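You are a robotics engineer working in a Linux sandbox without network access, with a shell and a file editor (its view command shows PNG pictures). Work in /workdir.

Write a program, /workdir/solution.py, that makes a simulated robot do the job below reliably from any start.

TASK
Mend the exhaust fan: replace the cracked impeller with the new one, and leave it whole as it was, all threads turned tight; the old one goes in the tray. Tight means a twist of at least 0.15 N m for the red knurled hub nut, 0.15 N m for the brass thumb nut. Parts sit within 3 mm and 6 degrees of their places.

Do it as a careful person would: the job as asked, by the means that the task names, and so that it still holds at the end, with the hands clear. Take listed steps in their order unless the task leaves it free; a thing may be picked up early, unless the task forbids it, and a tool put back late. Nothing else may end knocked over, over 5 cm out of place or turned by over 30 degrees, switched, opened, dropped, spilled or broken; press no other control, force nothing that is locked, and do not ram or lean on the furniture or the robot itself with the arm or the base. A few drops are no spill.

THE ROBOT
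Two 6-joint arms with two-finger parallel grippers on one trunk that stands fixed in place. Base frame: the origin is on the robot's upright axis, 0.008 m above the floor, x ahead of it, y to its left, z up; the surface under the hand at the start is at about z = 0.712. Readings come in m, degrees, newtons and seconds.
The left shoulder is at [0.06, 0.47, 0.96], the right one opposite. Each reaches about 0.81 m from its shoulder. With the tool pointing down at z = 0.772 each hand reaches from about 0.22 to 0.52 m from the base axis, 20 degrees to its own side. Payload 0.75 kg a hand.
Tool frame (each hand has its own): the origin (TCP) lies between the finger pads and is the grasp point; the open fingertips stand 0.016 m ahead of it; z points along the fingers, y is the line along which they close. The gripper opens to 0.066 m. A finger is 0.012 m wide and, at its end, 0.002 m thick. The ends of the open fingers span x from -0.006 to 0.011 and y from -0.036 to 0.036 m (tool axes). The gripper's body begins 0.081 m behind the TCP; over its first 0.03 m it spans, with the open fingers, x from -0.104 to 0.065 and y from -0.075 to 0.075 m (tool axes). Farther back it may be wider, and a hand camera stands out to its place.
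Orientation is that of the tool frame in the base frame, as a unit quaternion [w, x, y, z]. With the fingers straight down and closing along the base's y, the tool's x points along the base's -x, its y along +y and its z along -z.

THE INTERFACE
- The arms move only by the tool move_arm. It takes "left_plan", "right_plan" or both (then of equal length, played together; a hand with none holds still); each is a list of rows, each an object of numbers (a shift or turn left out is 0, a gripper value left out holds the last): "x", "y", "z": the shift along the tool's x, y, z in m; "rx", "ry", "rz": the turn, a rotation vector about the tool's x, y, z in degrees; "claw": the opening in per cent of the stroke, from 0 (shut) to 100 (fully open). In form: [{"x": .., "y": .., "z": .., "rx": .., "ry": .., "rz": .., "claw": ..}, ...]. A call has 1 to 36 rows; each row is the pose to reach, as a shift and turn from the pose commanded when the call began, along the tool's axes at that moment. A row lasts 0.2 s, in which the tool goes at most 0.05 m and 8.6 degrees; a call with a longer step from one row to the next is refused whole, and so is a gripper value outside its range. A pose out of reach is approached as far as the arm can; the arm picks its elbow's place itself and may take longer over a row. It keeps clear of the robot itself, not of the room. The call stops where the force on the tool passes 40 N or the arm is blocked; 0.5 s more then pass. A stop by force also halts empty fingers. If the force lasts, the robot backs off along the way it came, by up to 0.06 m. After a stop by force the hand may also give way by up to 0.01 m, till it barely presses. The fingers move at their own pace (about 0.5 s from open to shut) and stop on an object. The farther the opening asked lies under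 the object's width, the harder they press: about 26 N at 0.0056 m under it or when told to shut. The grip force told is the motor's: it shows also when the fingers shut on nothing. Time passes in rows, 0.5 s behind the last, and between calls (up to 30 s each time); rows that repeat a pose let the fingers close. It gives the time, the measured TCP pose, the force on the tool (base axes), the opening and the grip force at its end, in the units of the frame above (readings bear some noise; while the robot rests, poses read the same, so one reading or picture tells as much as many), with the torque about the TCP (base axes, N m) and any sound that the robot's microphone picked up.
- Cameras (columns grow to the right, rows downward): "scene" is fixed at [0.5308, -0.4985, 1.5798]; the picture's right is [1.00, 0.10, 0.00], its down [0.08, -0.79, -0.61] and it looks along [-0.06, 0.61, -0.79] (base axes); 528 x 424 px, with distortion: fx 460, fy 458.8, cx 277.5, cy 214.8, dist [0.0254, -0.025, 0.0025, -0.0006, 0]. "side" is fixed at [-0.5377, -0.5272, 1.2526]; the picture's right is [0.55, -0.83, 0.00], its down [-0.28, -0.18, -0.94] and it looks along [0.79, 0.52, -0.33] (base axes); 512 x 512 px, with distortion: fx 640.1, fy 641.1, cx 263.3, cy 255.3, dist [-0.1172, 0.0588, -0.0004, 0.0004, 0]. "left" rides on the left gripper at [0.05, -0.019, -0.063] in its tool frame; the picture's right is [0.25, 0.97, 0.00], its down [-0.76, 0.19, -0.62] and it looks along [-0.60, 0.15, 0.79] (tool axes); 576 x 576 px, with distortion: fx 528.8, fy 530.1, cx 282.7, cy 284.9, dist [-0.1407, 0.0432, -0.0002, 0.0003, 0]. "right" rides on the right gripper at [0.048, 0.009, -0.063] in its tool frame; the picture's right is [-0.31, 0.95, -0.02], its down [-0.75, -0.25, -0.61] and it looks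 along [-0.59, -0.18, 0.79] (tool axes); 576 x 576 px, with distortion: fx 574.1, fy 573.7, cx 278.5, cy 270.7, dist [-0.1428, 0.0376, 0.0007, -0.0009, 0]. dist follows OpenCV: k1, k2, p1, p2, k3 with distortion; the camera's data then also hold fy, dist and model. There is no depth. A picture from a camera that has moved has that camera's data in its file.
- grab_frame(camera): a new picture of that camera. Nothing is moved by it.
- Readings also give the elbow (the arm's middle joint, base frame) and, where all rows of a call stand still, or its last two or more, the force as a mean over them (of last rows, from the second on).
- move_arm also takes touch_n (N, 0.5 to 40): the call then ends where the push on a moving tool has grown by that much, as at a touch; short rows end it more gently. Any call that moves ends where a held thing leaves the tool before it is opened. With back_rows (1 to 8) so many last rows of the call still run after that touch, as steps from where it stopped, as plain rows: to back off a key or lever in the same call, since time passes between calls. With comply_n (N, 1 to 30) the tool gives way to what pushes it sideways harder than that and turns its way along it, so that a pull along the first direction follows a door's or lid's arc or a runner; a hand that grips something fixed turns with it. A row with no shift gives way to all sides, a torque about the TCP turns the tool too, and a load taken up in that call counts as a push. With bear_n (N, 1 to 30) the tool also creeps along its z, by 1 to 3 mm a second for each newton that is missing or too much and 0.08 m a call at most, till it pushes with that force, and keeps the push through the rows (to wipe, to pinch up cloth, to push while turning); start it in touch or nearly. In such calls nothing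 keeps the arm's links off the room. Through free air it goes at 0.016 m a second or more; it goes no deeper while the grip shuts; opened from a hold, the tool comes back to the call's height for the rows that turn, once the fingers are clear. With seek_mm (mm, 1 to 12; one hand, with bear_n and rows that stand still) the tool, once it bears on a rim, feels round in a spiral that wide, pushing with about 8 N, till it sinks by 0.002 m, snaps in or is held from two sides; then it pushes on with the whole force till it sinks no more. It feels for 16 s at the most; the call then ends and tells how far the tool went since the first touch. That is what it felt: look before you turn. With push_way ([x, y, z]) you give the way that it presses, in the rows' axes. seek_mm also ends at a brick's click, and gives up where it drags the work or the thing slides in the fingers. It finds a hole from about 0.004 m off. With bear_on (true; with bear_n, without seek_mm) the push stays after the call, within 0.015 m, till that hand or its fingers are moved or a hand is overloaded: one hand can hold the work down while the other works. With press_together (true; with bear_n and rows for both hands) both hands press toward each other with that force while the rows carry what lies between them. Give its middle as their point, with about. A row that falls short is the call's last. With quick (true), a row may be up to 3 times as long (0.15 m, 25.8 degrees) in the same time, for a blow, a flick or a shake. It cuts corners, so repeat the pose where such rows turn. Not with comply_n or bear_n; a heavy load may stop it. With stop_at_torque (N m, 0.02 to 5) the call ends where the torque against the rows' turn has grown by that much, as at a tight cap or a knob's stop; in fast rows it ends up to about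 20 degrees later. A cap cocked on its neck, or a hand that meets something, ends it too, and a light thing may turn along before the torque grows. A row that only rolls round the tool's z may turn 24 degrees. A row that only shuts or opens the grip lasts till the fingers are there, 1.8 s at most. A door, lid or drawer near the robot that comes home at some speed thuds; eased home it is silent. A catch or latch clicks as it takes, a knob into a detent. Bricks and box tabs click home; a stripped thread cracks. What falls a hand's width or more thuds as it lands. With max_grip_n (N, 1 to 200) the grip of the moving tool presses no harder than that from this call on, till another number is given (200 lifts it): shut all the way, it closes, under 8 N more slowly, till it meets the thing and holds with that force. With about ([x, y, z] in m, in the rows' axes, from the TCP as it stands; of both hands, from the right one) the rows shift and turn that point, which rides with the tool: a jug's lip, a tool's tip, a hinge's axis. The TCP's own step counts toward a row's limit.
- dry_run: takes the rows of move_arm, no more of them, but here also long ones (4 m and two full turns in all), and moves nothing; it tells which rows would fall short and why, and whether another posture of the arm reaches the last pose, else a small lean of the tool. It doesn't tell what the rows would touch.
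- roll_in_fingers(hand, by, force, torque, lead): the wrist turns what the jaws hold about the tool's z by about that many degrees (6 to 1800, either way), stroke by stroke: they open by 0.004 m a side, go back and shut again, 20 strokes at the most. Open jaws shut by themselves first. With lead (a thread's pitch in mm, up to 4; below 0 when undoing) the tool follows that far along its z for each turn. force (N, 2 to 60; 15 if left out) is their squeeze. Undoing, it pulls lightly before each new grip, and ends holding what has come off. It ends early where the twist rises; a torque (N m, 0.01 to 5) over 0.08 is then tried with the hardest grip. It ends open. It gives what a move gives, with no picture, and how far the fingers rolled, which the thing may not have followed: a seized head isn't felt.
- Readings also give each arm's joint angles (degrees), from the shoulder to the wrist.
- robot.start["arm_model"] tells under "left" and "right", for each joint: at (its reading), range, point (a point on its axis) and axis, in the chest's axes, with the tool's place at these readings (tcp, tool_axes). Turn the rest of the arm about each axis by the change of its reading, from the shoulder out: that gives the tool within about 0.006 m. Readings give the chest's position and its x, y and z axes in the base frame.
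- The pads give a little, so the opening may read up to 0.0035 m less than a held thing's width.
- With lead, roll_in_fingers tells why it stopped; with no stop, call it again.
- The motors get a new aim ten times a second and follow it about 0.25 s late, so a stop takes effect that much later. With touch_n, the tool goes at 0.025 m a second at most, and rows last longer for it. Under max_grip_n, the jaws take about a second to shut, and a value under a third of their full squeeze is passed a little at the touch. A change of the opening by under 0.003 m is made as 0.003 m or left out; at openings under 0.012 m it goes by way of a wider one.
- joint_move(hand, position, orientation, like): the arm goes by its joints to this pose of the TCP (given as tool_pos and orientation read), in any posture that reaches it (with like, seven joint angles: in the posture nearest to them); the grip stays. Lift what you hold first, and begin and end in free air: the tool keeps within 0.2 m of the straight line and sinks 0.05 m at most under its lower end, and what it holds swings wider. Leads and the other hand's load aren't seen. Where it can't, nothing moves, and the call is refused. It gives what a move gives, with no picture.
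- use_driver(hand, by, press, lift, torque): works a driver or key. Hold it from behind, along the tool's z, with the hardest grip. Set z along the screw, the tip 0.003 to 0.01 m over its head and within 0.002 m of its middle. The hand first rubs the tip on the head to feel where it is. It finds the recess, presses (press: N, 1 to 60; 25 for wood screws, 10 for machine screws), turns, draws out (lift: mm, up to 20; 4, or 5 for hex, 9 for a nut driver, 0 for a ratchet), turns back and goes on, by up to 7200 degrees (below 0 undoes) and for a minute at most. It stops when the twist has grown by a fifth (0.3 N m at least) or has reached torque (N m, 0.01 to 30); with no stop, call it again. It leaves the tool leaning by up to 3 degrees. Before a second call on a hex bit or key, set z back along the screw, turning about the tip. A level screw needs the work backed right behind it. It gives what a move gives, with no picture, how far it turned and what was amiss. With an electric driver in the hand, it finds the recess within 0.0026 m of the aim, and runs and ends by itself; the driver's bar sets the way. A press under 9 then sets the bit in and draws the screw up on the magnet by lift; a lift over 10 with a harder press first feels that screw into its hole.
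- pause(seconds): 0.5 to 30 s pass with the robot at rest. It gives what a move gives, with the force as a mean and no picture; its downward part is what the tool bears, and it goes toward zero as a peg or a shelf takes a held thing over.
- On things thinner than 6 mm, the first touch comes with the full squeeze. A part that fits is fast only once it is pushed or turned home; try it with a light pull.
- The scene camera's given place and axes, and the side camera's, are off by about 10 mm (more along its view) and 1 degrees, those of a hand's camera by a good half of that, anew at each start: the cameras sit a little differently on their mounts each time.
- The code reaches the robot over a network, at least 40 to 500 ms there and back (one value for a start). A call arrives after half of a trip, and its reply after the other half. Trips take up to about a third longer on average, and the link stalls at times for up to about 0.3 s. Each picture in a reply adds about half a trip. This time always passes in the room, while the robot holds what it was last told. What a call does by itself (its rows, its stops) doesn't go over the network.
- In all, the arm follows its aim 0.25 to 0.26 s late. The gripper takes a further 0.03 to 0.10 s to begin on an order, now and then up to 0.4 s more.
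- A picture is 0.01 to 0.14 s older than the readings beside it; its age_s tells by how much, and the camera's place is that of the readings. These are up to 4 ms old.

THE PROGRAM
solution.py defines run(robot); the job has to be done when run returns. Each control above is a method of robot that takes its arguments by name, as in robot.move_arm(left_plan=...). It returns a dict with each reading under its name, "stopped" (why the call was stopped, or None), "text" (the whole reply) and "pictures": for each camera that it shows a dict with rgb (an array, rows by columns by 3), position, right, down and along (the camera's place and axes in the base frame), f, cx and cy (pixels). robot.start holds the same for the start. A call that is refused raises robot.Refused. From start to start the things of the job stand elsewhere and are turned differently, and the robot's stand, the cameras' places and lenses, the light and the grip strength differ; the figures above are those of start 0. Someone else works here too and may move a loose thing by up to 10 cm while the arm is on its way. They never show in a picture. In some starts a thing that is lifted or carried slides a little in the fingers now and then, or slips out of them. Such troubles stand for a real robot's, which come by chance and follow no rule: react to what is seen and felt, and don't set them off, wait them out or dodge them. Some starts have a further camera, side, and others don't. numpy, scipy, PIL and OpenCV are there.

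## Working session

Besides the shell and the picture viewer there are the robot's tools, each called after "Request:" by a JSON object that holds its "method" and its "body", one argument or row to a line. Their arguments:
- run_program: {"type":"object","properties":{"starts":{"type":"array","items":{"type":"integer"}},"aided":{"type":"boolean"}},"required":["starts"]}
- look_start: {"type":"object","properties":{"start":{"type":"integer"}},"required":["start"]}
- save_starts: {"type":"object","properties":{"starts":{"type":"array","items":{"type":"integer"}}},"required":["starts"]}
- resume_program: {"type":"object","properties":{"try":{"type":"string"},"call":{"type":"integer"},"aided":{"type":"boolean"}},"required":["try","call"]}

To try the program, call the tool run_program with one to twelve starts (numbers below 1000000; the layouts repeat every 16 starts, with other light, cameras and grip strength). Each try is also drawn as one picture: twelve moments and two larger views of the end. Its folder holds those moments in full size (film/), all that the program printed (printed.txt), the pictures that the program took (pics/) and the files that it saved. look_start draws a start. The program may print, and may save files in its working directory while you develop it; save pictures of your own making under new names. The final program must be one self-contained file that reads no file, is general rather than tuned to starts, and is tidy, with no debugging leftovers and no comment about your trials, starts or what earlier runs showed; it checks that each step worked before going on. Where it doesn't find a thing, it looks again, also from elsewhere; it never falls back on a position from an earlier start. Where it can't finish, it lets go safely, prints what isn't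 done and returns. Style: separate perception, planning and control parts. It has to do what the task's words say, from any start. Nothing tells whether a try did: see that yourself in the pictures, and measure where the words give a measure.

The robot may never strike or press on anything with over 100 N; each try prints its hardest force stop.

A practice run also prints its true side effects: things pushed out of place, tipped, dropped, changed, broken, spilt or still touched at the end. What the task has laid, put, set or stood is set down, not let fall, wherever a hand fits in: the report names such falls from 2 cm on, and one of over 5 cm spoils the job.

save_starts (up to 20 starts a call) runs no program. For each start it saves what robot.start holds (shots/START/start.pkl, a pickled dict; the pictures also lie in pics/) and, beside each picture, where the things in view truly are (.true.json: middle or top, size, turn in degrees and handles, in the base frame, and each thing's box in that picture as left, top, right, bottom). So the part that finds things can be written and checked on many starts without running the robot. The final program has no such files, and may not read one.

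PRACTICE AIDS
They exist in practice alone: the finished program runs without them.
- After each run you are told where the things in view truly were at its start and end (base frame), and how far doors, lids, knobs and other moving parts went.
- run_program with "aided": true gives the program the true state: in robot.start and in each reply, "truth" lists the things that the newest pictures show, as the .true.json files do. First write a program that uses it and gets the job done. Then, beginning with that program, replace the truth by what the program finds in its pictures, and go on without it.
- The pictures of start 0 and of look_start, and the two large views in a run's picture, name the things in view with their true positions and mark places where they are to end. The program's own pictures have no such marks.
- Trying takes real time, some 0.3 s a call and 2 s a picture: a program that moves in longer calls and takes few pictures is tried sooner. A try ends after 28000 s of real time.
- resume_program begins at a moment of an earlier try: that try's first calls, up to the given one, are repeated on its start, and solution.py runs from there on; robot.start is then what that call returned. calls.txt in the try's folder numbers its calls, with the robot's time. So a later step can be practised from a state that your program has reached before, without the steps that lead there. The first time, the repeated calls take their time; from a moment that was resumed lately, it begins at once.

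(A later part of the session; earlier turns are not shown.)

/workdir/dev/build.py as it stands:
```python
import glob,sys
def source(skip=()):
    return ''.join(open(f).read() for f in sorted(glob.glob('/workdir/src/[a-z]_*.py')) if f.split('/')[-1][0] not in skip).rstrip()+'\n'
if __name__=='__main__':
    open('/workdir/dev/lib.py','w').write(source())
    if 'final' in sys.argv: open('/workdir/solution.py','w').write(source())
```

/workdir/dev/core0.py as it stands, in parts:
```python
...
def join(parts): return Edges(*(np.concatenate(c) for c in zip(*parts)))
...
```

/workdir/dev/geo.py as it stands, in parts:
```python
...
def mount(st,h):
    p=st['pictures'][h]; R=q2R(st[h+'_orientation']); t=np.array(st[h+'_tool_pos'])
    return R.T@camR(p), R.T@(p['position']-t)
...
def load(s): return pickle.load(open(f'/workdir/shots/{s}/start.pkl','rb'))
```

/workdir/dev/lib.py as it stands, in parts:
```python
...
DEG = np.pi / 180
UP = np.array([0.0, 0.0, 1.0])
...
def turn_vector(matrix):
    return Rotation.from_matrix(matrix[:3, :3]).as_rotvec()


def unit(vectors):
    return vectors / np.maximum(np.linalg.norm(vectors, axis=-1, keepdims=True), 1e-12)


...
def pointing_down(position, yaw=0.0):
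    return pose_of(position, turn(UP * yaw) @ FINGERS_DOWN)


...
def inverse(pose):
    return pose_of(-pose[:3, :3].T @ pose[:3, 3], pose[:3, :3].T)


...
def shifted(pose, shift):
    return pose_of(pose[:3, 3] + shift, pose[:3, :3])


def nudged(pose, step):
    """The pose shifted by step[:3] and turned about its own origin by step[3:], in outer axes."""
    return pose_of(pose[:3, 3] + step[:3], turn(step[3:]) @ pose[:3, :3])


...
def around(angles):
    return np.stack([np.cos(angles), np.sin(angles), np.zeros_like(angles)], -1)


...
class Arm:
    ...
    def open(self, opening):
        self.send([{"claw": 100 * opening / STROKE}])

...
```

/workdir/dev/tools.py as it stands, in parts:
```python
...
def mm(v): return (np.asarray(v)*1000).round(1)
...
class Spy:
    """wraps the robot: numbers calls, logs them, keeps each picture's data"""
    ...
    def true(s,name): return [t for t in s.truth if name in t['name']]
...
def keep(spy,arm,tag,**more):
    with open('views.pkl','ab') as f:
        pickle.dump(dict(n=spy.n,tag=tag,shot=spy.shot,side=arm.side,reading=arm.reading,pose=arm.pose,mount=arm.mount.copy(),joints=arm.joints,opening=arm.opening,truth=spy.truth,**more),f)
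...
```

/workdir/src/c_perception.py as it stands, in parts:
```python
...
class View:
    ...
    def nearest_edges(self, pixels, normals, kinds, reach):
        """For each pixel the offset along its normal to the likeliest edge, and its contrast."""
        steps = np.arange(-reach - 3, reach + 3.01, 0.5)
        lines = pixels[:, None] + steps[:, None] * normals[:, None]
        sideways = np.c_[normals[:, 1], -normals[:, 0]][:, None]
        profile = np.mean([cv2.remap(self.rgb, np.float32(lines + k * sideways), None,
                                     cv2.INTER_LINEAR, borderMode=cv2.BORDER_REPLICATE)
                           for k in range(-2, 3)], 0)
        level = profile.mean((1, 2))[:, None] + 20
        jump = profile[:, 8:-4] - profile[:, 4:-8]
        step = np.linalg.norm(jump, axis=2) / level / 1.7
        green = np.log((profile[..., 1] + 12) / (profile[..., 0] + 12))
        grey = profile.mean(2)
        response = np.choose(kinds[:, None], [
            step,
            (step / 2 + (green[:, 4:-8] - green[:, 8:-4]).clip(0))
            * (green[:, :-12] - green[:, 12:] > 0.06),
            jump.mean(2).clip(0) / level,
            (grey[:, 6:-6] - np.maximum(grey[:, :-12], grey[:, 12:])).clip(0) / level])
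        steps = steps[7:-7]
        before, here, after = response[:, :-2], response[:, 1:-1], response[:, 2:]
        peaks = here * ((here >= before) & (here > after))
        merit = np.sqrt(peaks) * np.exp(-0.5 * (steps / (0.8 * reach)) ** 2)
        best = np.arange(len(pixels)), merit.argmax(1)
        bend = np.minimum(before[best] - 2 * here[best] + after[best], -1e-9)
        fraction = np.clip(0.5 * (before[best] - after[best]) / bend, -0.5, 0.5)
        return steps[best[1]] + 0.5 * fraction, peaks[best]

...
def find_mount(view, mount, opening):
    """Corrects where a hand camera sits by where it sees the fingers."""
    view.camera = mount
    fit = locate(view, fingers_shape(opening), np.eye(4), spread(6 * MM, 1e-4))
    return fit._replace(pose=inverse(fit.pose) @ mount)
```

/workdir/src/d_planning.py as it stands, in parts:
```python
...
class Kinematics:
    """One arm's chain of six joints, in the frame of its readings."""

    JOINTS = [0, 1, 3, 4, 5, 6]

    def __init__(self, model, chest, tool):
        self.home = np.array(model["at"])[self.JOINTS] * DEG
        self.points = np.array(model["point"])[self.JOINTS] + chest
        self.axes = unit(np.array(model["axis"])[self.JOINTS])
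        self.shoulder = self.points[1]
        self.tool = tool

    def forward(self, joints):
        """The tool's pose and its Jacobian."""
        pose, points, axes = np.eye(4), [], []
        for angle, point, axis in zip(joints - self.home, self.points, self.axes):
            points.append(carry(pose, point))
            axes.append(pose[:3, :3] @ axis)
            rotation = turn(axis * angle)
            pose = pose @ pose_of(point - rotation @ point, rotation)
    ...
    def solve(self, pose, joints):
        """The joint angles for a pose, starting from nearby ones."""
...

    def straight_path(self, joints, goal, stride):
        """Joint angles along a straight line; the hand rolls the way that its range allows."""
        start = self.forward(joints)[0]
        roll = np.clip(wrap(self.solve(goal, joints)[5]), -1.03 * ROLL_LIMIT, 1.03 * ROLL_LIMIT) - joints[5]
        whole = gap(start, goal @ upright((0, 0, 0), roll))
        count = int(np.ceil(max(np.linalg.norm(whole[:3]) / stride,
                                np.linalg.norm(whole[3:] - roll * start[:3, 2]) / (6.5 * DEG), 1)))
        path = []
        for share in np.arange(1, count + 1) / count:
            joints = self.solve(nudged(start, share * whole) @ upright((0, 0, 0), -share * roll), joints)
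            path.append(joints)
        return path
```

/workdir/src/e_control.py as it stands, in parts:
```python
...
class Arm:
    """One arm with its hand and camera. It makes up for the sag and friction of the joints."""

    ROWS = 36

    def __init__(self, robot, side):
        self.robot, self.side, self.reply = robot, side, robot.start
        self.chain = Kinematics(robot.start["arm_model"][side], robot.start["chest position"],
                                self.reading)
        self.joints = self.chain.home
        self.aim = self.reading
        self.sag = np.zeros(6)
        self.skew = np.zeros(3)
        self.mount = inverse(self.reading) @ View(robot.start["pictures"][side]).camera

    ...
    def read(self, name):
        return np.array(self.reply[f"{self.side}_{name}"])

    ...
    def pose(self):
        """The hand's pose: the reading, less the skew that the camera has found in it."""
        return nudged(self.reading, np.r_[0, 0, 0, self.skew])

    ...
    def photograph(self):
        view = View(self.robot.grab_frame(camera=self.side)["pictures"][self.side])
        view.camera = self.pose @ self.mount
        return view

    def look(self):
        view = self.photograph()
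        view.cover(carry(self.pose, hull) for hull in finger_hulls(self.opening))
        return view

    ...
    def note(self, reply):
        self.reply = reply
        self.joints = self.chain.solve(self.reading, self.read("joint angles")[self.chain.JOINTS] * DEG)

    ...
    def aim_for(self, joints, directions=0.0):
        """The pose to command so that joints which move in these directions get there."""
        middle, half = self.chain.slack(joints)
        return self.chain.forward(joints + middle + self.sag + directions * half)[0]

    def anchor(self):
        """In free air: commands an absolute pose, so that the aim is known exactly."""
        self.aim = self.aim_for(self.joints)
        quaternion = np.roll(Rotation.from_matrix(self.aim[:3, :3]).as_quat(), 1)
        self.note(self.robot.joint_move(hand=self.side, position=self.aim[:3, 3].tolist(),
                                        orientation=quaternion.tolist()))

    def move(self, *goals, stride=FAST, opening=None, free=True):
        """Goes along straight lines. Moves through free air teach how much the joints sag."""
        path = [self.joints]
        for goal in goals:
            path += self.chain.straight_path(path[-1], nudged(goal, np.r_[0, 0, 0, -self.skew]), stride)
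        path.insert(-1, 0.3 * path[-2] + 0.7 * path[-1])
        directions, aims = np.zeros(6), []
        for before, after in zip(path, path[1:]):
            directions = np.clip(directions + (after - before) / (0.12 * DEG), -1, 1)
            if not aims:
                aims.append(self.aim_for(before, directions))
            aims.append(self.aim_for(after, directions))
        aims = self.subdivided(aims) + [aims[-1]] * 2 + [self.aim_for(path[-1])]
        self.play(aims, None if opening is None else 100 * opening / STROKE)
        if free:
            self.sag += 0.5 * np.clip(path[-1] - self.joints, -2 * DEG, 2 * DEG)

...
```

```bash
cd /workdir && cat src/a_geometry.py src/b_shapes.py; cat dev/t12.py dev/t13.py
```

```text
"""Replace the cracked impeller of an exhaust fan.

The fan is taken apart from the top (thumb nuts, guard, hub nut, collar, impeller), the loose
parts are parked on the free cloth beside it, and it is built up again round the new impeller.
The arm's readings are only roughly right, so each grasp and each fit is steered by a hand camera.

Parts of this file: geometry, shapes of the things, perception, planning, control, the job.
Lengths are in metres, angles in radians unless named otherwise; a pose is a 4 x 4 matrix.
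"""
from collections import namedtuple
from functools import cached_property

import cv2
import numpy as np
from scipy.spatial.transform import Rotation

# ======================================================================================
# Geometry
# ======================================================================================

MM = 0.001
DEG = np.pi / 180
UP = np.array([0.0, 0.0, 1.0])
FINGERS_DOWN = np.diag([-1.0, 1.0, -1.0])


def turn(vector):
    return cv2.Rodrigues(np.asarray(vector, float))[0]


def turn_vector(matrix):
    return Rotation.from_matrix(matrix[:3, :3]).as_rotvec()


def unit(vectors):
    return vectors / np.maximum(np.linalg.norm(vectors, axis=-1, keepdims=True), 1e-12)


def wrap(angle, period=2 * np.pi):
    return (angle + period / 2) % period - period / 2


def pose_of(position=(0, 0, 0), rotation=None):
    pose = np.eye(4)
    pose[:3, 3] = position
    if rotation is not None:
        pose[:3, :3] = rotation
    return pose


def upright(position, yaw=0.0):
    return pose_of(position, turn(UP * yaw))


def pointing_down(position, yaw=0.0):
    return pose_of(position, turn(UP * yaw) @ FINGERS_DOWN)


def yaw_of(pose):
    """The turn about the vertical, of an upright thing or of a hand that points down."""
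    return np.arctan2(-pose[0, 1], pose[1, 1])


def inverse(pose):
    return pose_of(-pose[:3, :3].T @ pose[:3, 3], pose[:3, :3].T)


def carry(pose, points):
    return np.asarray(points) @ pose[:3, :3].T + pose[:3, 3]


def shifted(pose, shift):
    return pose_of(pose[:3, 3] + shift, pose[:3, :3])


def nudged(pose, step):
    """The pose shifted by step[:3] and turned about its own origin by step[3:], in outer axes."""
    return pose_of(pose[:3, 3] + step[:3], turn(step[3:]) @ pose[:3, :3])


def gap(start, end):
    """The step that nudges start to end."""
    return np.r_[end[:3, 3] - start[:3, 3], turn_vector(end[:3, :3] @ start[:3, :3].T)]


def lever(arm):
    """Turns a step of a rigid body at one point into its step at the point `arm` away."""
    matrix = np.eye(6)
    matrix[:3, 3:] = np.cross(np.eye(3), arm).T
    return matrix


def around(angles):
    return np.stack([np.cos(angles), np.sin(angles), np.zeros_like(angles)], -1)


# ======================================================================================
# Shapes of the things (own frames with z up from the foot, nominal sizes in millimetres)
# ======================================================================================

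# Kinds of edge: any change of colour, the border of something green, the border of something
# dark. The last two run with the thing on their left.
STEP, GREEN, DARK = range(3)

# An edge with a bulge is the outline of a tube of that radius, to the right of its middle line.
Edges = namedtuple("Edges", "points tangents kinds bulges")
Cylinder = namedtuple("Cylinder", "x y radius bore bottom top")


def hidden(points, eye, cylinders):
    """Which points lie behind one of the cylinders."""
    behind = np.zeros(len(points), bool)
    rays = eye - points
    climb = np.where(abs(rays[:, 2]) < 1e-9, 1e-9, rays[:, 2])
    run = np.maximum((rays[:, :2] ** 2).sum(1), 1e-12)
    for x, y, radius, bore, bottom, top in cylinders:
        enter = np.clip((bottom - points[:, 2]) / climb, 0, 1)
        leave = np.clip((top - points[:, 2]) / climb, 0, 1)
        offsets = points[:, :2] - (x, y)
        nearest = np.clip(-(offsets * rays[:, :2]).sum(1) / run, enter, leave)
        distances = np.linalg.norm(offsets + np.array([nearest, enter, leave])[..., None] * rays[:, :2], axis=2)
        behind |= (leave - enter > 1e-3) & (distances[0] < 0.99 * radius) & (distances.max(0) > bore)
    return behind


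class Shape:
    """Edges to look for, upright cylinders that hide edges, and convex hulls of the bulk."""

    def __init__(self, edges=(), solids=(), hulls=()):
        self.edges, self.solids, self.hulls = list(edges), list(solids), list(hulls)

    def __add__(self, other):
        return Shape(self.edges + other.edges, self.solids + other.solids,
                     self.hulls + other.hulls)

    def placed(self, shift=(0, 0, 0), yaw=0.0, scale=1.0):
        """The shape scaled and turned about its origin, and then shifted."""
        pose = upright(shift, yaw)
        edges = [Edges(carry(pose, scale * points), tangents @ pose[:3, :3].T, kinds, scale * bulges)
                 for points, tangents, kinds, bulges in self.edges]
        solids = [Cylinder(*carry(pose, (x, y, 0))[:2], radius, bore, bottom + shift[2], top + shift[2])
                  for x, y, radius, bore, bottom, top in scale * np.array(self.solids)]
        return Shape(edges, solids, [carry(pose, scale * hull) for hull in self.hulls])

    def repeated(self, count):
        return sum((self.placed(yaw=2 * np.pi * k / count) for k in range(count)), Shape())

    def bulk(self):
        """The shape as something that only hides others."""
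        return Shape(solids=self.solids, hulls=self.hulls)

    def contours(self, eye):
        points, tangents, kinds, bulges = (np.concatenate(column) for column in zip(*self.edges))
        sideways = np.cross(tangents, eye - points)
        sine = np.clip(abs(bulges) / np.maximum(np.linalg.norm(sideways, axis=1), 1e-9), 0, 1)
        points = (points + (bulges * np.sqrt(1 - sine ** 2))[:, None] * unit(sideways)
                  + (abs(bulges) * sine)[:, None] * unit(np.cross(sideways, tangents)))
        return points, tangents, kinds

    def seen_from(self, eye):
        """Points, tangents and kinds of the edges that the eye can see."""
        contours = self.contours(eye)
        visible = ~hidden(contours[0], eye, self.solids)
        return [column[visible] for column in contours]


def edge(points, tangents, kind, bulge):
    count = len(points)
    return Shape([Edges(points, tangents, np.full(count, kind), np.full(count, float(bulge)))])


def line(start, end, count, kind=STEP, bulge=0):
    start, end = np.array(start, float), np.array(end, float)
    shares = (np.arange(count)[:, None] + 0.7) / (count + 0.4)
    return edge(start + shares * (end - start), np.tile(unit(end - start), (count, 1)), kind, bulge)


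def ring(radius, height, count, bulge=0):
    angles = np.arange(count) * 2 * np.pi / count
    return edge(radius * around(angles) + height * UP, around(angles + np.pi / 2), STEP, bulge)


def tube(start, end, radius, count):
    return line(start, end, count, bulge=radius) + line(start, end, count, bulge=-radius)


def wire(corners, radius):
    shape = Shape()
    ball = radius * np.r_[np.eye(3), -np.eye(3)]
    for start, end in zip(corners, corners[1:]):
        shape += tube(start, end, radius, 1) + Shape(hulls=[np.r_[start + ball, end + ball]])
    return shape


def solid(radius, bottom, top, bore=0):
    circle = radius * around(np.arange(16) * np.pi / 8)
    return Shape(solids=[Cylinder(0, 0, radius, bore, bottom, top)],
                 hulls=[np.r_[circle + bottom * UP, circle + top * UP]])


def column(radius, bottom, top, count):
    """An upright cylinder with its flanks and its top edge."""
    flank_count = int(np.clip(count * (top - bottom) / (6 * radius), 2, 10))
    return (solid(radius, bottom, top) + ring(radius, top, count)
            + tube(bottom * UP, top * UP, radius, flank_count))


FINGER_TIP = 16 * MM


def finger_corner(opening, side, back, camera_side, outer):
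    """A corner of a finger's cross-section, `back` behind its tip, in the tool frame."""
    x = 7.6 * MM + 0.209 * back if camera_side else -2.3 * MM - 0.335 * back
    y = 1.9 * MM + 0.415 * back if outer else 0.087 * back
    return x, side * (opening / 2 + y), FINGER_TIP - back


def fingers_shape(opening):
    outline = (((0, True, False), (0, False, False), 10),
               ((0, False, False), (30 * MM, False, False), 16),
               ((20 * MM, True, True), (0, True, True), 16))
    return sum((line(*[finger_corner(opening, side, *end) for end in (start, stop)][::side],
                     count, DARK)
                for side in (-1, 1) for start, stop, count in outline), Shape())


def finger_hulls(opening):
    return [np.array([finger_corner(opening, side, back, camera_side, outer)
                      for back in np.linspace(0, 55 * MM, 4)
                      for camera_side in (True, False) for outer in (True, False)])
            for side in (-1, 1)]


POST_OFFSET = 100.7


def housing_shape():
    """The square plate with the duct; the two posts stand on the x axis."""
    corner = 85 * np.sqrt(2)
    plate = line((corner, 0, 3), (0, corner, 3), 40, GREEN).repeated(4)
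    hole = ring(3, 3, 10).placed((0, 101, 0))
    post = (tube(6 * UP, 58 * UP, 7.9, 8) + solid(7.9, 0, 61)).placed((POST_OFFSET, 0, 0))
    return plate + (hole + post).repeated(2) + solid(66.25, 0, 61, bore=62.6)


def rim_shape():
    return ring(66.25, 61, 60) + ring(62.6, 61, 60)


def impeller_shape():
    """A tall hub with five pitched blades low on it; the first one lies along x."""
    pitch = turn((24 * DEG, 0, 0))
    half = [(20, 7.75), (45, 16.55), (50.5, 16.5), (54.5, 11), (56.5, 3)]
    corners = [pitch @ (u, side * v, 0) + 10 * UP for side in (-1, 1) for u, v in half[::-side]]
    blade = Shape(hulls=[np.array(corners + [10 * UP])])
    for first, count in ((0, 7), (3, 3), (5, 3), (8, 7)):
        blade += line(corners[first], corners[first + 1], count, bulge=0.8)
    return blade.repeated(5) + column(17.05, 14, 29.8, 36) + solid(17.05, 0, 14) + ring(4.3, 29.8, 12)


def motor_shape():
    return ring(25.85, 27, 30)


def shaft_shape():
    return tube(36 * UP, 71 * UP, 3.9, 10) + solid(3.9, 30, 80) + ring(3.05, 81.8, 14)


def stud_shape():
    return tube(65 * UP, 74 * UP, 2.8, 3) + solid(2.8, 61, 75) + ring(2, 76.8, 8)


def collar_shape():
    return column(10.5, 0, 10, 36) + ring(4.3, 10, 14) + ring(10.5, 0, 30)


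def hub_nut_shape():
    dome = ring(6.75, 11.5, 40, bulge=6.35) + solid(11.9, 0, 15) + solid(8.5, 0, 18)
    return column(13.3, 0, 12, 30) + ring(13.3, 0, 36) + dome


def thumb_nut_shape():
    return column(12.95, 6, 17, 40) + ring(3.22, 17, 12) + ring(12.95, 6, 30) + solid(7, 0, 6)


def guard_shape():
    """A dome of wire rings with a knob on top and two eyed arms along x."""
    shape = (ring(14.5, 49.3, 40, bulge=1.5) + tube(38 * UP, 48 * UP, 16, 3) + ring(16, 36.6, 30)
             + solid(16.15, 36.6, 49.3))
    rings = [(26, 37.1), (37, 33), (47, 26), (57, 16), (63.8, 4.9)]
    for radius, height in rings:
        shape += (ring(radius - 0.75, height, 18) + ring(radius + 0.65, height, 18)).placed(yaw=10 * DEG)
        shape += wire(radius * around(np.arange(25) * np.pi / 12) + (height - 0.7) * UP, 1.2).bulk()
    spoke = wire([np.array([radius, 0, height - 1]) for radius, height in [(16, 39)] + rings], 1.2)
    eye = (ring(9.05, 3.8, 16) + ring(3.55, 3.8, 10)).placed((POST_OFFSET, 0, 0))
    arm = line((68, 4.9, 3.8), (92, 4.9, 3.8), 7) + line((68, -4.9, 3.8), (92, -4.9, 3.8), 7)
    arm += wire([np.array([64, 0, 2]), np.array([92, 0, 2])], 5).bulk()
    arm += solid(9, 0, 3.7).placed((POST_OFFSET, 0, 0))
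    return shape + spoke.bulk().repeated(6) + (arm + eye).repeated(2)


from tools import *
D={r['n']:r for r in records('012_start6')};ims=[]
A=[r for run in('011_start3','011_start6','011_start11') for r in records(run)]
fan=housing_shape()+rim_shape();imp=impeller_shape().placed((0,0,32),-45.3*DEG)
def shaft(P): return tube(36*UP,71*UP,P['sr'],8)+solid(P['sr'],30,80)+ring(P['st'],P['sz'],14)
def mk(P): return fan+shaft(P)+ring(P['mr'],P['mz'],36)+ring(P['br'],P['bz'],14)
P=dict(sr=4,st=3,sz=82,mr=24,mz=29,br=7,bz=32);it=[fitfan(D[n],fan) for n in(303,305,307)]
for i in range(2):P=bundle(mk,P,list(P),it,(16,12,8,6,4,3,3))
ims.append(draw(it[1][0],mk(P).placed(scale=it[1][2]),it[1][1]));S=shaft(P)
col=lambda P:column(P['r'],0,P['h'],36)+ring(P['b'],P['h'],14)+ring(P['r'],0,30)
P=dict(r=10.5,h=10,b=4.3,z=62);mk=lambda P:fan+S+imp+col(P).placed((0,0,P['z']));it=[fitfan(D[n],fan+imp) for n in(250,252,254)]
P=bundle(mk,P,list(P),it);ims.append(draw(it[2][0],mk(P).placed(scale=it[2][2]),it[2][1]))
it=[fitpart(D[n],'collar',col(P)) for n in(265,267,269,274,276)];P=bundle(col,P,['h','b'],it)
def hub(P): return ring(P['dr'],P['dz'],40,bulge=P['db'])+ring(P['nr'],0,36)+tube(UP,11*UP,P['nr'],4)+solid(P['nr'],0,P['dz'])
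P=dict(dr=8.4,dz=11.5,db=5,nr=13.35,z=72);mk=lambda P:fan+imp+hub(P).placed((0,0,P['z']))
it=[fitfan(r,fan+imp) for r in [D[190],D[192]]+[r for r in A if r['tag']=='open']]
for i in range(2):P=bundle(mk,P,list(P),it)
ims.append(draw(it[1][0],mk(P).placed(scale=it[1][2]),it[1][1]))
nut=lambda P:column(P['r'],P['b'],17,40)+ring(P['bore'],17,12)+ring(P['r'],P['b'],36)
P=dict(r=13,b=5,bore=3.17,z=65);mk=lambda P:housing_shape()+solid(64,61,70)+solid(50,61,88)+solid(15,61,112)+nut(P).placed((POST_OFFSET,0,P['z'])).repeated(2)
it=[fitfan(r,mk(P),7*MM) for r in A if r['tag'] in('survey','look') and len(r['on'])==3 and r['n'] in(10,12,14,25)]
for i in range(2):P=bundle(mk,P,list(P),it)
it=[fitpart(r,'thumb',nut(P)) for r in A if r['tag'] in('disc','parked') and 'guard' in r['on']][::5]
for i in range(2):P=bundle(nut,P,['b','bore'],it,(16,12,8,6,4,3,3))
ims.append(draw(it[1][0],nut(P).placed(scale=it[1][2]),it[1][1]))
def guard(P,n=24):
    rings=[(P['r%d'%i],P['z%d'%i]) for i in range(5)];s=Shape()
    for i,(r,z) in enumerate(rings): s+=ring(r,z,24,P['w'] if i<4 else P['w4'])+ring(r,z,24,-P['w'] if i<4 else -P['w4'])
    s+=wire([np.array([r,0,z+P['sp']]) for r,z in rings],P['ws']).repeated(6)
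    arm=line((68,P['aw'],P['az']),(92,P['aw'],P['az']),6)+line((68,-P['aw'],P['az']),(92,-P['aw'],P['az']),6)+(ring(P['er'],P['az'],16)+ring(P['eb'],P['az'],10)).placed((POST_OFFSET,0,0))
    return s+arm.repeated(2)+ring(P['kr']-P['kb'],P['kz']-P['kb'],40,P['kb'])+tube(38*UP,48*UP,P['kr'],3)+solid(P['kr'],37,P['kz']-P['kb'])
P=dict(r0=26,z0=37,r1=36.8,z1=32.8,r2=46.6,z2=26,r3=57,z3=16.2,r4=64,z4=4,w=1.1,w4=1.4,ws=1.1,sp=0,aw=4.5,az=3.5,er=8.8,eb=3.6,kr=16,kb=1.5,kz=51)
G=[r for r in A if r['tag']=='parked' and 'guard' not in r['on']]+[r for r in A if r['tag'] in('held','look') and r['on']=={'guard'}]
it=[fitpart(r,'guard',guard(P),2*DEG) for r in G]
for i in range(3):P=bundle(guard,P,[k for k in P if k not in('kb','kz')],it,(6,5,4,3,3),tilt=50)
for k in(0,8): ims.append(draw(it[k][0],guard(P).placed(scale=it[k][2]),it[k][1]))
sheet(ims,3,520,'a.png')
from tools import *
D={r['n']:r for r in records('012_start6')};ims=[]
A=[r for run in('011_start3','011_start6','011_start11') for r in records(run)]
fan=housing_shape()+rim_shape();imp=impeller_shape().placed((0,0,32),-45.3*DEG)
def hub(P): return ring(P['dr'],P['dz'],40,bulge=P['db'])+ring(P['nr'],0,36)+column(P['nr'],0,P['h'],36)+solid(P['s'],0,17)
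P=dict(dr=8,dz=13,db=5,nr=13.3,z=72.3,h=12,s=10.8);mk=lambda P:fan+imp+hub(P).placed((0,0,P['z']))
class Far(Shape): pass
it=[fitfan(r,fan+imp) for r in [D[190],D[192]]+[r for r in A if r['tag']=='open']]
# far-side outline of the dome, measured directly
for v,T,s in it[:8]:
    eye=carry(inverse(T),v.camera[:3,3])/s-72.3*UP;d=-unit(eye*[1,1,0]);u=np.arange(10,26,.05);U=v.project(carry(T,(u[:,None]*d+(72.3+12)*UP)*s));c=cv2.remap(v.rgb,np.float32(U[None]),None,1)[0];red=c[:,0]-c[:,1]*1.3;k=np.diff(red).argmin()
    a=np.arctan2(np.hypot(*eye[:2])+u[k],eye[2]-12);print('angle %.0f support %.2f'%(a/DEG,u[k]*np.cos(a)),' ellipsoid 13x8: %.2f'%np.hypot(13*np.cos(a),8*np.sin(a)))
def guard(P,n=24,ph=.5):
    rings=[(P['r%d'%i],P['z%d'%i]) for i in range(5)];s=Shape()
    for i,(r,z) in enumerate(rings): w=P['w'] if i<4 else P['w4'];s+=(ring(r+w,z,n)+ring(r-w,z,n)).placed(yaw=ph*2*np.pi/n)
    arm=line((68,P['aw'],P['az']),(92,P['aw'],P['az']),6)+line((68,-P['aw'],P['az']),(92,-P['aw'],P['az']),6)+(ring(P['er'],P['az'],16)+ring(P['eb'],P['az'],10)).placed((POST_OFFSET,0,0))
    return s+arm.repeated(2)+ring(P['kr']-P['kb'],P['kz']-P['kb'],40,P['kb'])+tube(38*UP,48*UP,P['kr'],3)+solid(P['kr'],P['k0'],P['kz']-P['kb'])+ring(P['kr'],P['k0'],30)
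P=dict(r0=26.2,z0=37.2,r1=37.2,z1=33.3,r2=47.2,z2=26.3,r3=57.3,z3=16.1,r4=63.7,z4=4.5,w=.62,w4=1.,aw=4.7,az=4,er=9,eb=3.55,kr=16,kb=1.5,kz=51,k0=37)
G=[r for r in A if r['tag']=='parked' and 'guard' not in r['on']]+[r for r in A if r['tag'] in('held','look') and r['on']=={'guard'}]
it=[fitpart(r,'guard',guard(P),2*DEG) for r in G]
for n in(20,24,28,32,36):
    for ph in(0,.5): print(n,ph,np.mean([refine(v,guard(P,n,ph).placed(scale=s),T,spread(2*MM,DEG,DEG),reaches=(4,3,3)).share for v,T,s in it]).round(2),end=' | ')
print()
h=housing_shape();mk=lambda P:h+guard(P).placed((0,0,61))+solid(50,61,80)
it=[fitfan(r,mk(P),6*MM) for r in A if r['tag'] in('survey','look') and r['n']>8]
for i in range(3):P=bundle(mk,P,[k for k in P if k not in('kb','er','eb')],it,(6,5,4,3,3))
for k in(1,3,8): ims.append(draw(it[k][0],mk(P).placed(scale=it[k][2]),it[k][1]))
sheet(ims,3,520,'a.png')
```

View /workdir/start0/pics/000_scene.png

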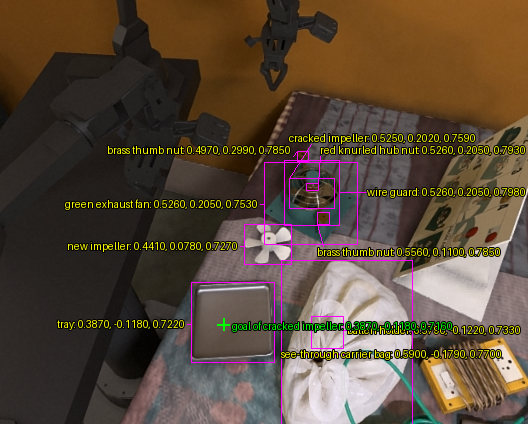

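View /workdir/start0/pics/000_left.png

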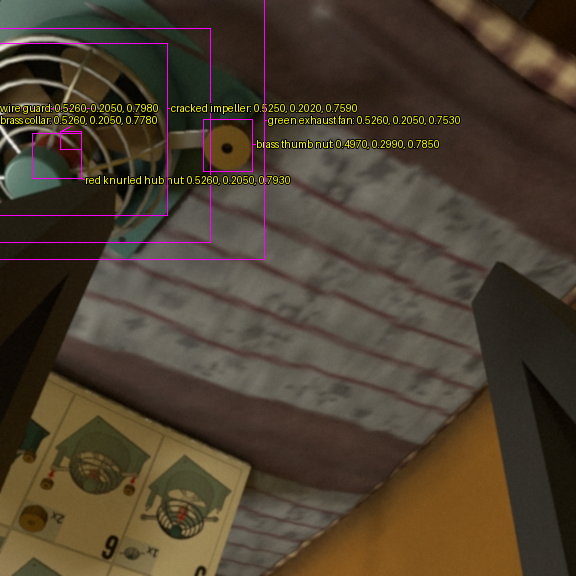

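```bash
cd /workdir && cat > dev/t14.py <<'E'
from tools import *
for n in range(16):
    T={}
    for f in glob.glob(f'/workdir/shots/{n}/pics/*.true.json'):
        d=json.load(open(f));d=d if isinstance(d,list) else d.get('things',d)
        for t in d: T[t['name']+str(np.round(t['centre'],2))]=t
    st=pickle.load(open(f'/workdir/shots/{n}/start.pkl','rb'))
    s=''
    for t in T.values():
        if any(k in t['name'] for k in('cracked','collar','guard','nut')): continue
        s+=' | %s %s'%(t['name'].split()[-1] if 'new' not in t['name'] else 'NEW',' '.join('%d'%(x*100) for x in t['centre'][:2]))+(' y%d t%d'%(t['yaw'],t['tilt']) if any(k in t['name'] for k in('green','new','tray')) else '')
    print(n,''.join(k[1] for k in st['pictures']),np.round(st['pictures']['scene']['position'],1),s)
E
python dev/t14.py; cat dev/mont.py
```

```text
import sys, cv2, numpy as np
out=sys.argv[1]; cols=int(sys.argv[2]); size=int(sys.argv[3]); files=sys.argv[4:]
ims=[]
for f in files:
    im=cv2.imread(f); h,w=im.shape[:2]; s=size/max(h,w)
    im=cv2.resize(im,(int(w*s),int(h*s)),interpolation=cv2.INTER_AREA if s<1 else cv2.INTER_CUBIC)
    ims.append((f,im))
H=max(i.shape[0] for _,i in ims)
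rows=(len(ims)+cols-1)//cols
M=np.zeros((rows*H,cols*size,3),np.uint8)
for k,(f,im) in enumerate(ims):
    r,c=divmod(k,cols); M[r*H:r*H+im.shape[0],c*size:c*size+im.shape[1]]=im
    cv2.putText(M,'/'.join(f.split('/')[-3:]).replace('pics/','')[-34:-4],(c*size+3,r*H+14),0,0.45,(0,255,255),1)
cv2.imwrite(out,M)Traceback (most recent call last):
  File "/workdir/dev/t14.py", line 6, in <module>
    for t in d: T[t['name']+str(np.round(t['centre'],2))]=t
                                         ~^^^^^^^^^^
KeyError: 'centre'
```

```bash
cd /workdir && head -c 900 shots/0/pics/000_scene.true.json; cat dev/summ.py; cat dev/geo.py
```

```text
{"time_s": 0.0, "things": [{"name": "new impeller", "centre": [0.441, 0.078, 0.727], "size": [0.108, 0.11, 0.03], "yaw": 40.0, "tilt": 0, "foot_top_z": [0.712, 0.742], "box": [244, 224, 291, 264]}, {"name": "brass collar", "centre": [0.526, 0.205, 0.778], "size": [0.021, 0.021, 0.01], "yaw": -118.0, "tilt": 0, "foot_top_z": [0.773, 0.783]}, {"name": "wire guard", "centre": [0.526, 0.205, 0.798], "size": [0.215, 0.131, 0.05], "yaw": -73.0, "tilt": 0, "foot_top_z": [0.773, 0.823], "box": [284, 160, 339, 225]}, {"name": "red knurled hub nut", "centre": [0.526, 0.205, 0.793], "size": [0.026, 0.026, 0.02], "yaw": -118.0, "tilt": 0, "foot_top_z": [0.783, 0.803], "box": [306, 183, 318, 190]}, {"name": "brass thumb nut", "centre": [0.497, 0.299, 0.785], "size": [0.026, 0.026, 0.017], "yaw": -118.0, "tilt": 0, "foot_top_z": [0.776, 0.793], "box": [297, 151, 308, 161]}, {"name": "brass thumb nut",import pickle, json, glob, numpy as np, cv2, sys
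for s in range(20):
    st=pickle.load(open(f'shots/{s}/start.pkl','rb'))
    if s==0:
        print(st.keys()); print({k:v for k,v in st.items() if k not in('pictures',)})
        print({k:v for k,v in st['pictures']['left'].items() if k!='rgb'})
    t=json.load(open(f'shots/{s}/pics/000_scene.true.json'))['things']
    print('==',s, list(st['pictures']), st['left_tool_pos'], st['right_tool_pos'], st['chest position'], st['pictures']['scene']['position'])
    for x in t:
        print('   ',x['name'],x.get('centre',x.get('top')),x.get('size'),x.get('yaw'),x.get('tilt'),x.get('foot_top_z'))
import numpy as np, cv2, pickle, json
from scipy.spatial.transform import Rotation as Rot
np.set_printoptions(suppress=True,precision=4,linewidth=170)
def q2R(q): return Rot.from_quat([q[1],q[2],q[3],q[0]]).as_matrix()
def camR(p): return np.array([p['right'],p['down'],p['along']]).T
def mount(st,h):
    p=st['pictures'][h]; R=q2R(st[h+'_orientation']); t=np.array(st[h+'_tool_pos'])
    return R.T@camR(p), R.T@(p['position']-t)
def proj(p,X):
    X=np.asarray(X); x=X[...,0]/X[...,2]; y=X[...,1]/X[...,2]; k1,k2,p1,p2,k3=p.get('dist',np.zeros(5))
    r=x*x+y*y; g=1+r*(k1+r*(k2+r*k3))
    return np.stack([p['f']*(x*g+2*p1*x*y+p2*(r+2*x*x))+p['cx'],p.get('fy',p['f'])*(y*g+p1*(r+2*y*y)+2*p2*x*y)+p['cy']],-1)
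def undist(p,uv):
    K=np.array([[p['f'],0,p['cx']],[0,p.get('fy',p['f']),p['cy']],[0,0,1]])
    return cv2.undistortPointsIter(np.asarray(uv,float).reshape(-1,1,2),K,np.array(p.get('dist',np.zeros(5)),float),None,None,(3,30,1e-9)).reshape(-1,2)
def load(s): return pickle.load(open(f'/workdir/shots/{s}/start.pkl','rb'))
```

```bash
cd /workdir && sed -i "s/for t in d: T\[/for t in d: t.setdefault('centre',t.get('top'));T[/" dev/t14.py && python dev/t14.py; python dev/mont.py v/a.png 4 400 $(for i in $(seq 0 15); do echo shots/$i/pics/000_scene.png; done)
```

```text
0 ciei [ 0.5 -0.5  1.6]  | NEW 44 7 y40 t0 | scrap 38 -11 | fan 52 20 y-118 t0 | tray 38 -11 y-81 t0 | holder 57 -12 | bag 59 -17
1 ciei [ 0.3 -0.6  1.3]  | NEW 43 7 y19 t0 | scrap 44 -8 | fan 44 27 y-83 t0 | tray 44 -8 y-102 t0 | leaflet 74 41 | holder 61 -2 | bag 63 -7 | holder 61 -9 | roll 64 4
2 ciei [ 0.4 -1.   1.5]  | NEW 45 1 y78 t0 | scrap 42 -20 | tray 42 -20 y-99 t0 | fan 51 17 y-106 t0 | holder 61 -17 | bag 63 -22 | roll 66 -11 | holder 60 -24 | box 60 -31 | rose 69 -22 | rose 71 -15
3 ciei [-0.2 -0.6  1.8]  | NEW 34 0 y-30 t0 | scrap 34 -15 | tray 34 -15 y-89 t0 | fan 45 20 y-100 t0 | holder 53 -16 | bag 54 -22 | roll 58 -10 | holder 51 -23 | rose 60 -22 | box 51 -30
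4 ciei [ 1.1 -0.3  1.3]  | NEW 41 6 y-139 t0 | scrap 40 -16 | tray 40 -16 y-96 t0 | fan 48 24 y-108 t0 | holder 58 -11 | bag 59 -17 | roll 63 -5 | holder 57 -18 | rose 66 -17 | box 56 -25
5 ciei [ 1.3 -0.4  1.6]  | NEW 43 -14 y-39 t0 | scrap 44 4 | fan 48 26 y-94 t0 | tray 44 4 y-74 t0 | leaflet 76 41
6 ciei [0.  0.2 1.8]  | NEW 31 -9 y-44 t0 | scrap 32 10 | fan 36 30 y-87 t0 | tray 32 10 y-78 t0 | bag 53 -6 | holder 51 -1 | leaflet 65 47 | holder 51 -8 | roll 55 5 | box 52 -15 | rose 60 -5
7 ciei [ 1.  -0.2  1.4]  | NEW 29 -2 y65 t0 | scrap 23 -18 | fan 36 17 y-83 t0 | tray 23 -18 y-117 t0 | bag 45 -21 | roll 49 -9 | holder 44 -15 | holder 43 -22 | rose 52 -21 | rose 54 -14 | box 52 -21
8 ciei [ 0.  -0.7  1.2]  | NEW 36 -17 y69 t0 | scrap 37 -3 | tray 37 -3 y-89 t0 | fan 41 17 y-72 t0 | holder 56 -14 | roll 60 -7 | bag 58 -19 | holder 55 -21 | rose 64 -18 | box 56 -28
9 ciei [-0.3 -0.3  1.5]  | NEW 30 -6 y-103 t0 | scrap 25 -23 | bag 45 -26 | roll 49 -15 | holder 44 -20 | fan 38 15 y-102 t0 | tray 25 -23 y-118 t0 | holder 42 -27 | rose 51 -26 | rose 54 -20
10 ciei [ 0.3 -0.8  1.1]  | NEW 27 -3 y-116 t0 | scrap 26 -19 | tray 26 -19 y-97 t0 | fan 38 16 y-98 t0 | holder 45 -17 | roll 51 -11 | bag 46 -22 | holder 44 -23 | rose 53 -23 | box 43 -30
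11 ciei [0.1 0.3 1.8]  | NEW 34 4 y114 t0 | scrap 35 -12 | fan 39 22 y-92 t0 | tray 35 -12 y-108 t0 | leaflet 73 33 | holder 54 -10 | bag 56 -15 | roll 58 -3
12 ciei [0.  0.3 2.1]  | NEW 35 7 y52 t0 | scrap 37 -10 | fan 38 25 y-82 t0 | tray 37 -10 y-104 t0 | holder 54 -4 | bag 57 -10 | leaflet 71 33 | roll 59 2 | holder 55 -11 | box 56 -18
13 ciei [1.1 0.5 1.4]  | NEW 41 11 y-83 t0 | scrap 44 -5 | tray 44 -5 y-85 t0 | fan 45 30 y-73 t0 | holder 61 -1 | bag 64 -6 | holder 62 -8
14 ciei [-0.5 -0.3  1.7]  | NEW 45 0 y-110 t0 | scrap 33 -17 | tray 33 -17 y-104 t0 | fan 50 15 y-119 t0 | holder 55 -20 | bag 56 -25 | roll 60 -14 | holder 53 -26 | rose 62 -26 | box 52 -33
15 ciei [ 0.1 -1.   1.6]  | NEW 27 -24 y-153 t0 | scrap 38 -5 | tray 38 -5 y-81 t0 | fan 43 15 y-91 t0 | roll 56 -15 | holder 51 -21 | bag 52 -27 | holder 49 -28 | rose 58 -27 | rose 61 -21
```

View /workdir/v/a.png

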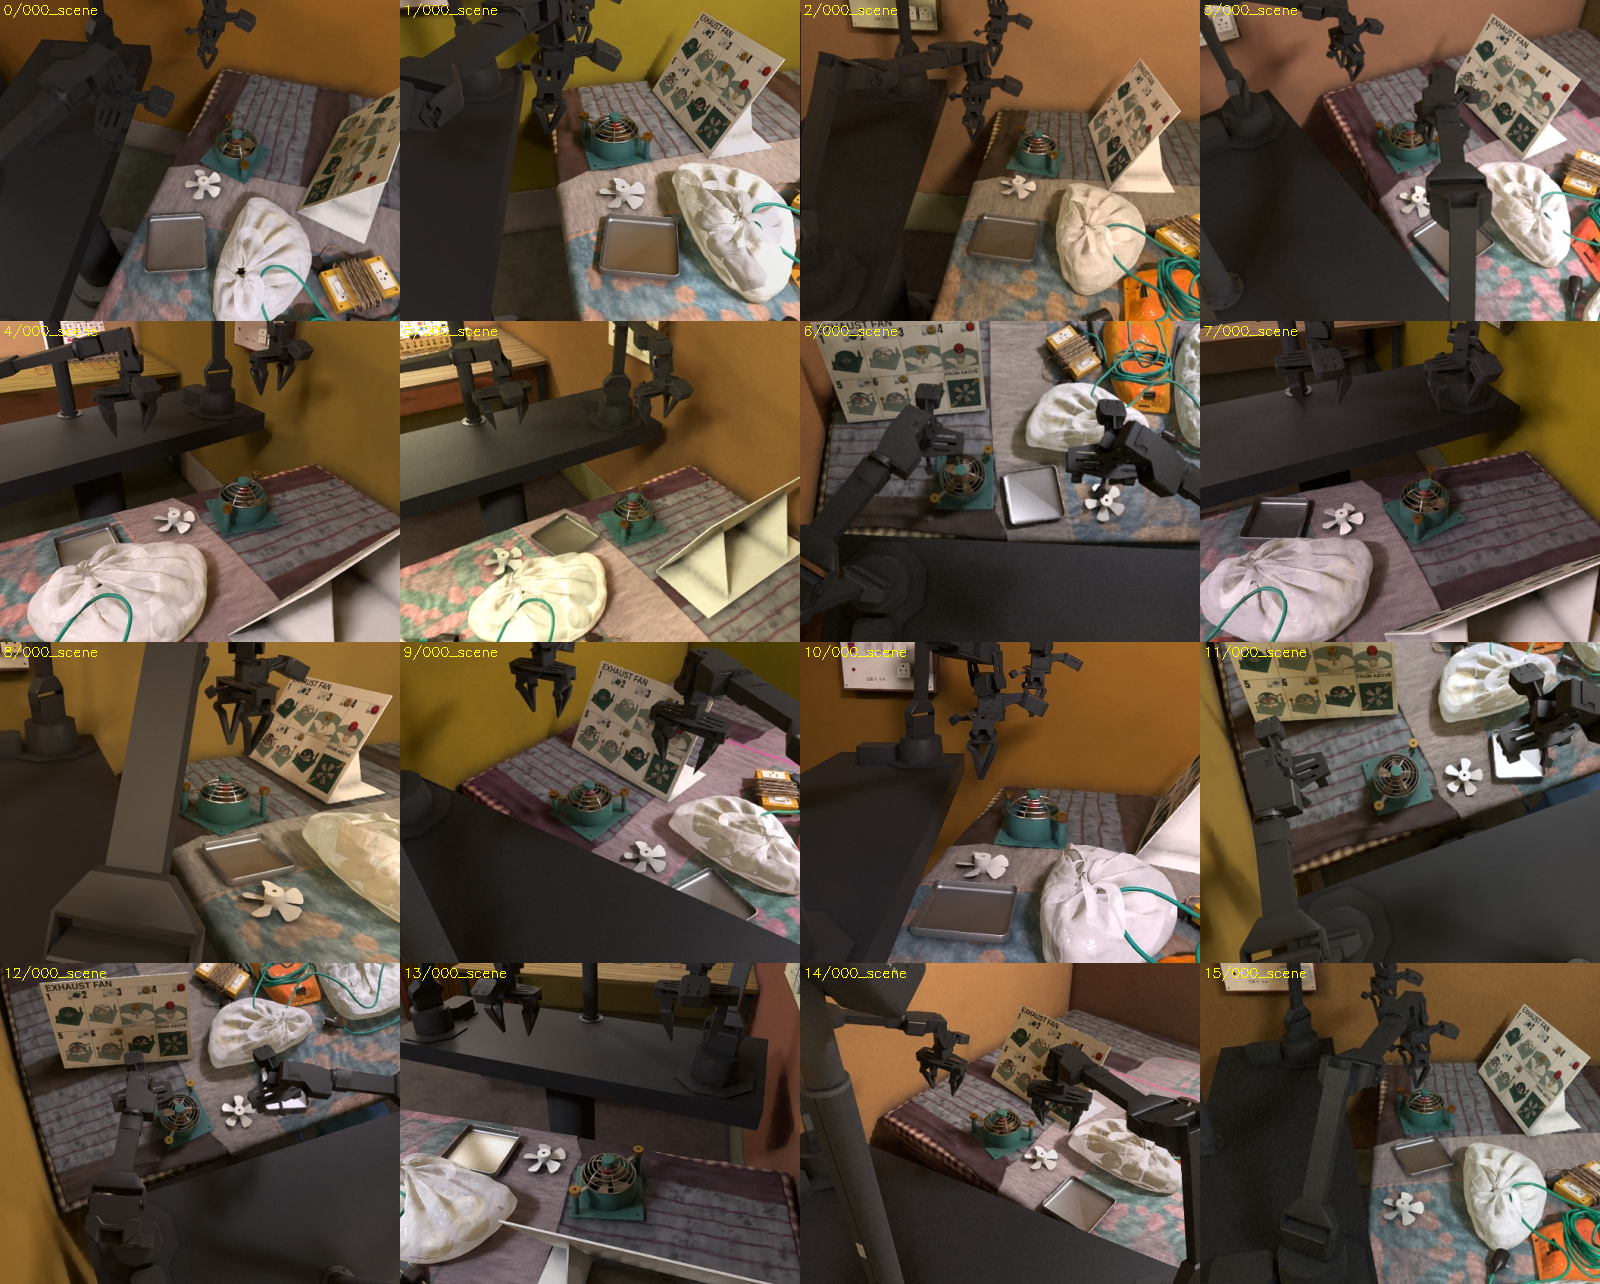

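```bash
cd /workdir && python - <<'E'
import re
p='src/d_planning.py';s=open(p).read()
s=s.replace('''    JOINTS = [0, 1, 3, 4, 5, 6]

    def __init__(self, model, chest, tool):
        self.home = np.array(model["at"])[self.JOINTS] * DEG
        self.points = np.array(model["point"])[self.JOINTS] + chest
        self.axes = unit(np.array(model["axis"])[self.JOINTS])
        self.shoulder = self.points[1]
        self.tool = tool
''','''    def __init__(self, home, points, axes, tool):
        self.home, self.points, self.axes, self.tool = home, points, axes, tool
        self.shoulder = points[1]

    def corrected(self, offsets, shift):
        """The chain whose joints stand off their readings, and whose foot is shifted."""
        return Kinematics(self.home - offsets, self.points + shift, self.axes,
                          shifted(self.tool, shift))
''').replace('"""One arm\'s chain of six joints, in the frame of its readings."""','"""One arm\'s chain of six joints, given at the joint angles `home`."""')
open(p,'w').write(s)
p='src/e_control.py';s=open(p).read()
s=s.replace('''        self.chain = Kinematics(robot.start["arm_model"][side], robot.start["chest position"],
                                self.reading)
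''','''        angles, points, axes = (np.array(robot.start["arm_model"][side][name])[self.JOINTS]
                                for name in ("at", "point", "axis"))
        self.nominal = Kinematics(angles * DEG, points + robot.start["chest position"],
                                  unit(axes), self.reading)
        self.chain = self.nominal
''').replace("    ROWS = 36\n","    ROWS = 36\n    JOINTS = [0, 1, 3, 4, 5, 6]\n").replace("        self.skew = np.zeros(3)\n","")
s=s.replace('''        """The hand's pose: the reading, less the skew that the camera has found in it."""
        return nudged(self.reading, np.r_[0, 0, 0, self.skew])''','''        """The hand's pose by the chain as the camera has calibrated it."""
        return self.chain.forward(self.joints)[0]''')
s=s.replace('self.chain.solve(self.reading, self.read("joint angles")[self.chain.JOINTS] * DEG)','self.nominal.solve(self.reading, self.read("joint angles")[self.JOINTS] * DEG)')
s=s.replace('return self.chain.forward(joints + middle','return self.nominal.forward(joints + middle').replace('nudged(goal, np.r_[0, 0, 0, -self.skew]), stride','goal, stride')
open(p,'w').write(s)
p='src/c_perception.py';s=open(p).read()
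s=s.replace('''            jump.mean(2).clip(0) / level,
            (grey[:, 6:-6] - np.maximum(grey[:, :-12], grey[:, 12:])).clip(0) / level])''','''            jump.mean(2).clip(0) / level])''').replace("        grey = profile.mean(2)\n","")
open(p,'w').write(s)
E
python dev/build.py
cat > solution.py <<'E'
import sys; sys.path.insert(0,'/workdir/dev')
from tools import *
import traceback
def run(robot):
    sys.stdout=open('out.txt','w',buffering=1)
    spy=Spy(robot);a=Arm(spy,'left');b=Arm(spy,'right');T={}
    pickle.dump({k:v for k,v in robot.start.items()},open('start.pkl','wb'))
    def snap(x,tag):
        x.look();keep(spy,x,tag)
        for t in spy.truth:T[t['name']]=t
    def th(n): return np.array([t for k,t in T.items() if n in k][0]['centre'])
    try:
        for t in spy.truth:T[t['name']]=t
        for x,g in((b,pointing_down((.36,-.42,1.03),90*DEG)),(a,pointing_down((.40,.47,1.03),-90*DEG))):
            x.anchor();x.move(g,opening=.04);v=x.photograph();keep(spy,x,'cal');f=find_mount(v,x.mount,x.opening);print(mm(x.mount[:3,3]),mm(f.pose[:3,3]),f[2:]);x.mount=f.pose
            x.open(.066);snap(x,'v1')
        fan=th('green')
        a.move(pointing_down((.30,.45,1.03),0));snap(a,'p1')
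        a.move(pointing_down((.30,.33,1.03),40*DEG));snap(a,'p2')
        a.move(pointing_down((fan[0],fan[1]+.05,1.03),90*DEG));snap(a,'p3')
        a.move(pointing_down((fan[0]+.06,fan[1]+.09,1.03),115*DEG));snap(a,'p4')
        a.move(pointing_down((.40,.25,1.03),-90*DEG));snap(a,'v2')
        a.move(pointing_down((.40,.47,1.03),0))
        b.move(pointing_down((.36,-.2,1.03),90*DEG));snap(b,'v2')
        b.move(pointing_down((.34,-.06,1.0),np.arctan2(fan[1]+.06,fan[0]-.34)));snap(b,'fan')
        tr=th('scrap')
        for y in(90,20):
            p=tr-.07*around(np.array(y*DEG))+.19*UP;p[0]=max(p[0],.27)
            b.move(pointing_down(p,y*DEG));snap(b,'tray')
        b.move(pointing_down((.36,-.2,.95),0))
        for z in(.75,.85):
          for yaw in(0,90):
            rows=[]
            for x in np.arange(.32,.11,-.02):
                st=inverse(b.aim)@pointing_down((x,-.2,z),yaw*DEG);rows.append(dict(zip(("x", "y", "z", "rx", "ry", "rz"),np.r_[st[:3,3],turn_vector(st)/DEG].tolist())))
            r=robot.dry_run(right_plan=rows);print(z,yaw,{k:v for k,v in r.items() if k not in('truth',)})
    except Exception: traceback.print_exc(file=sys.stdout)
E
```

```text
(no output)
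```

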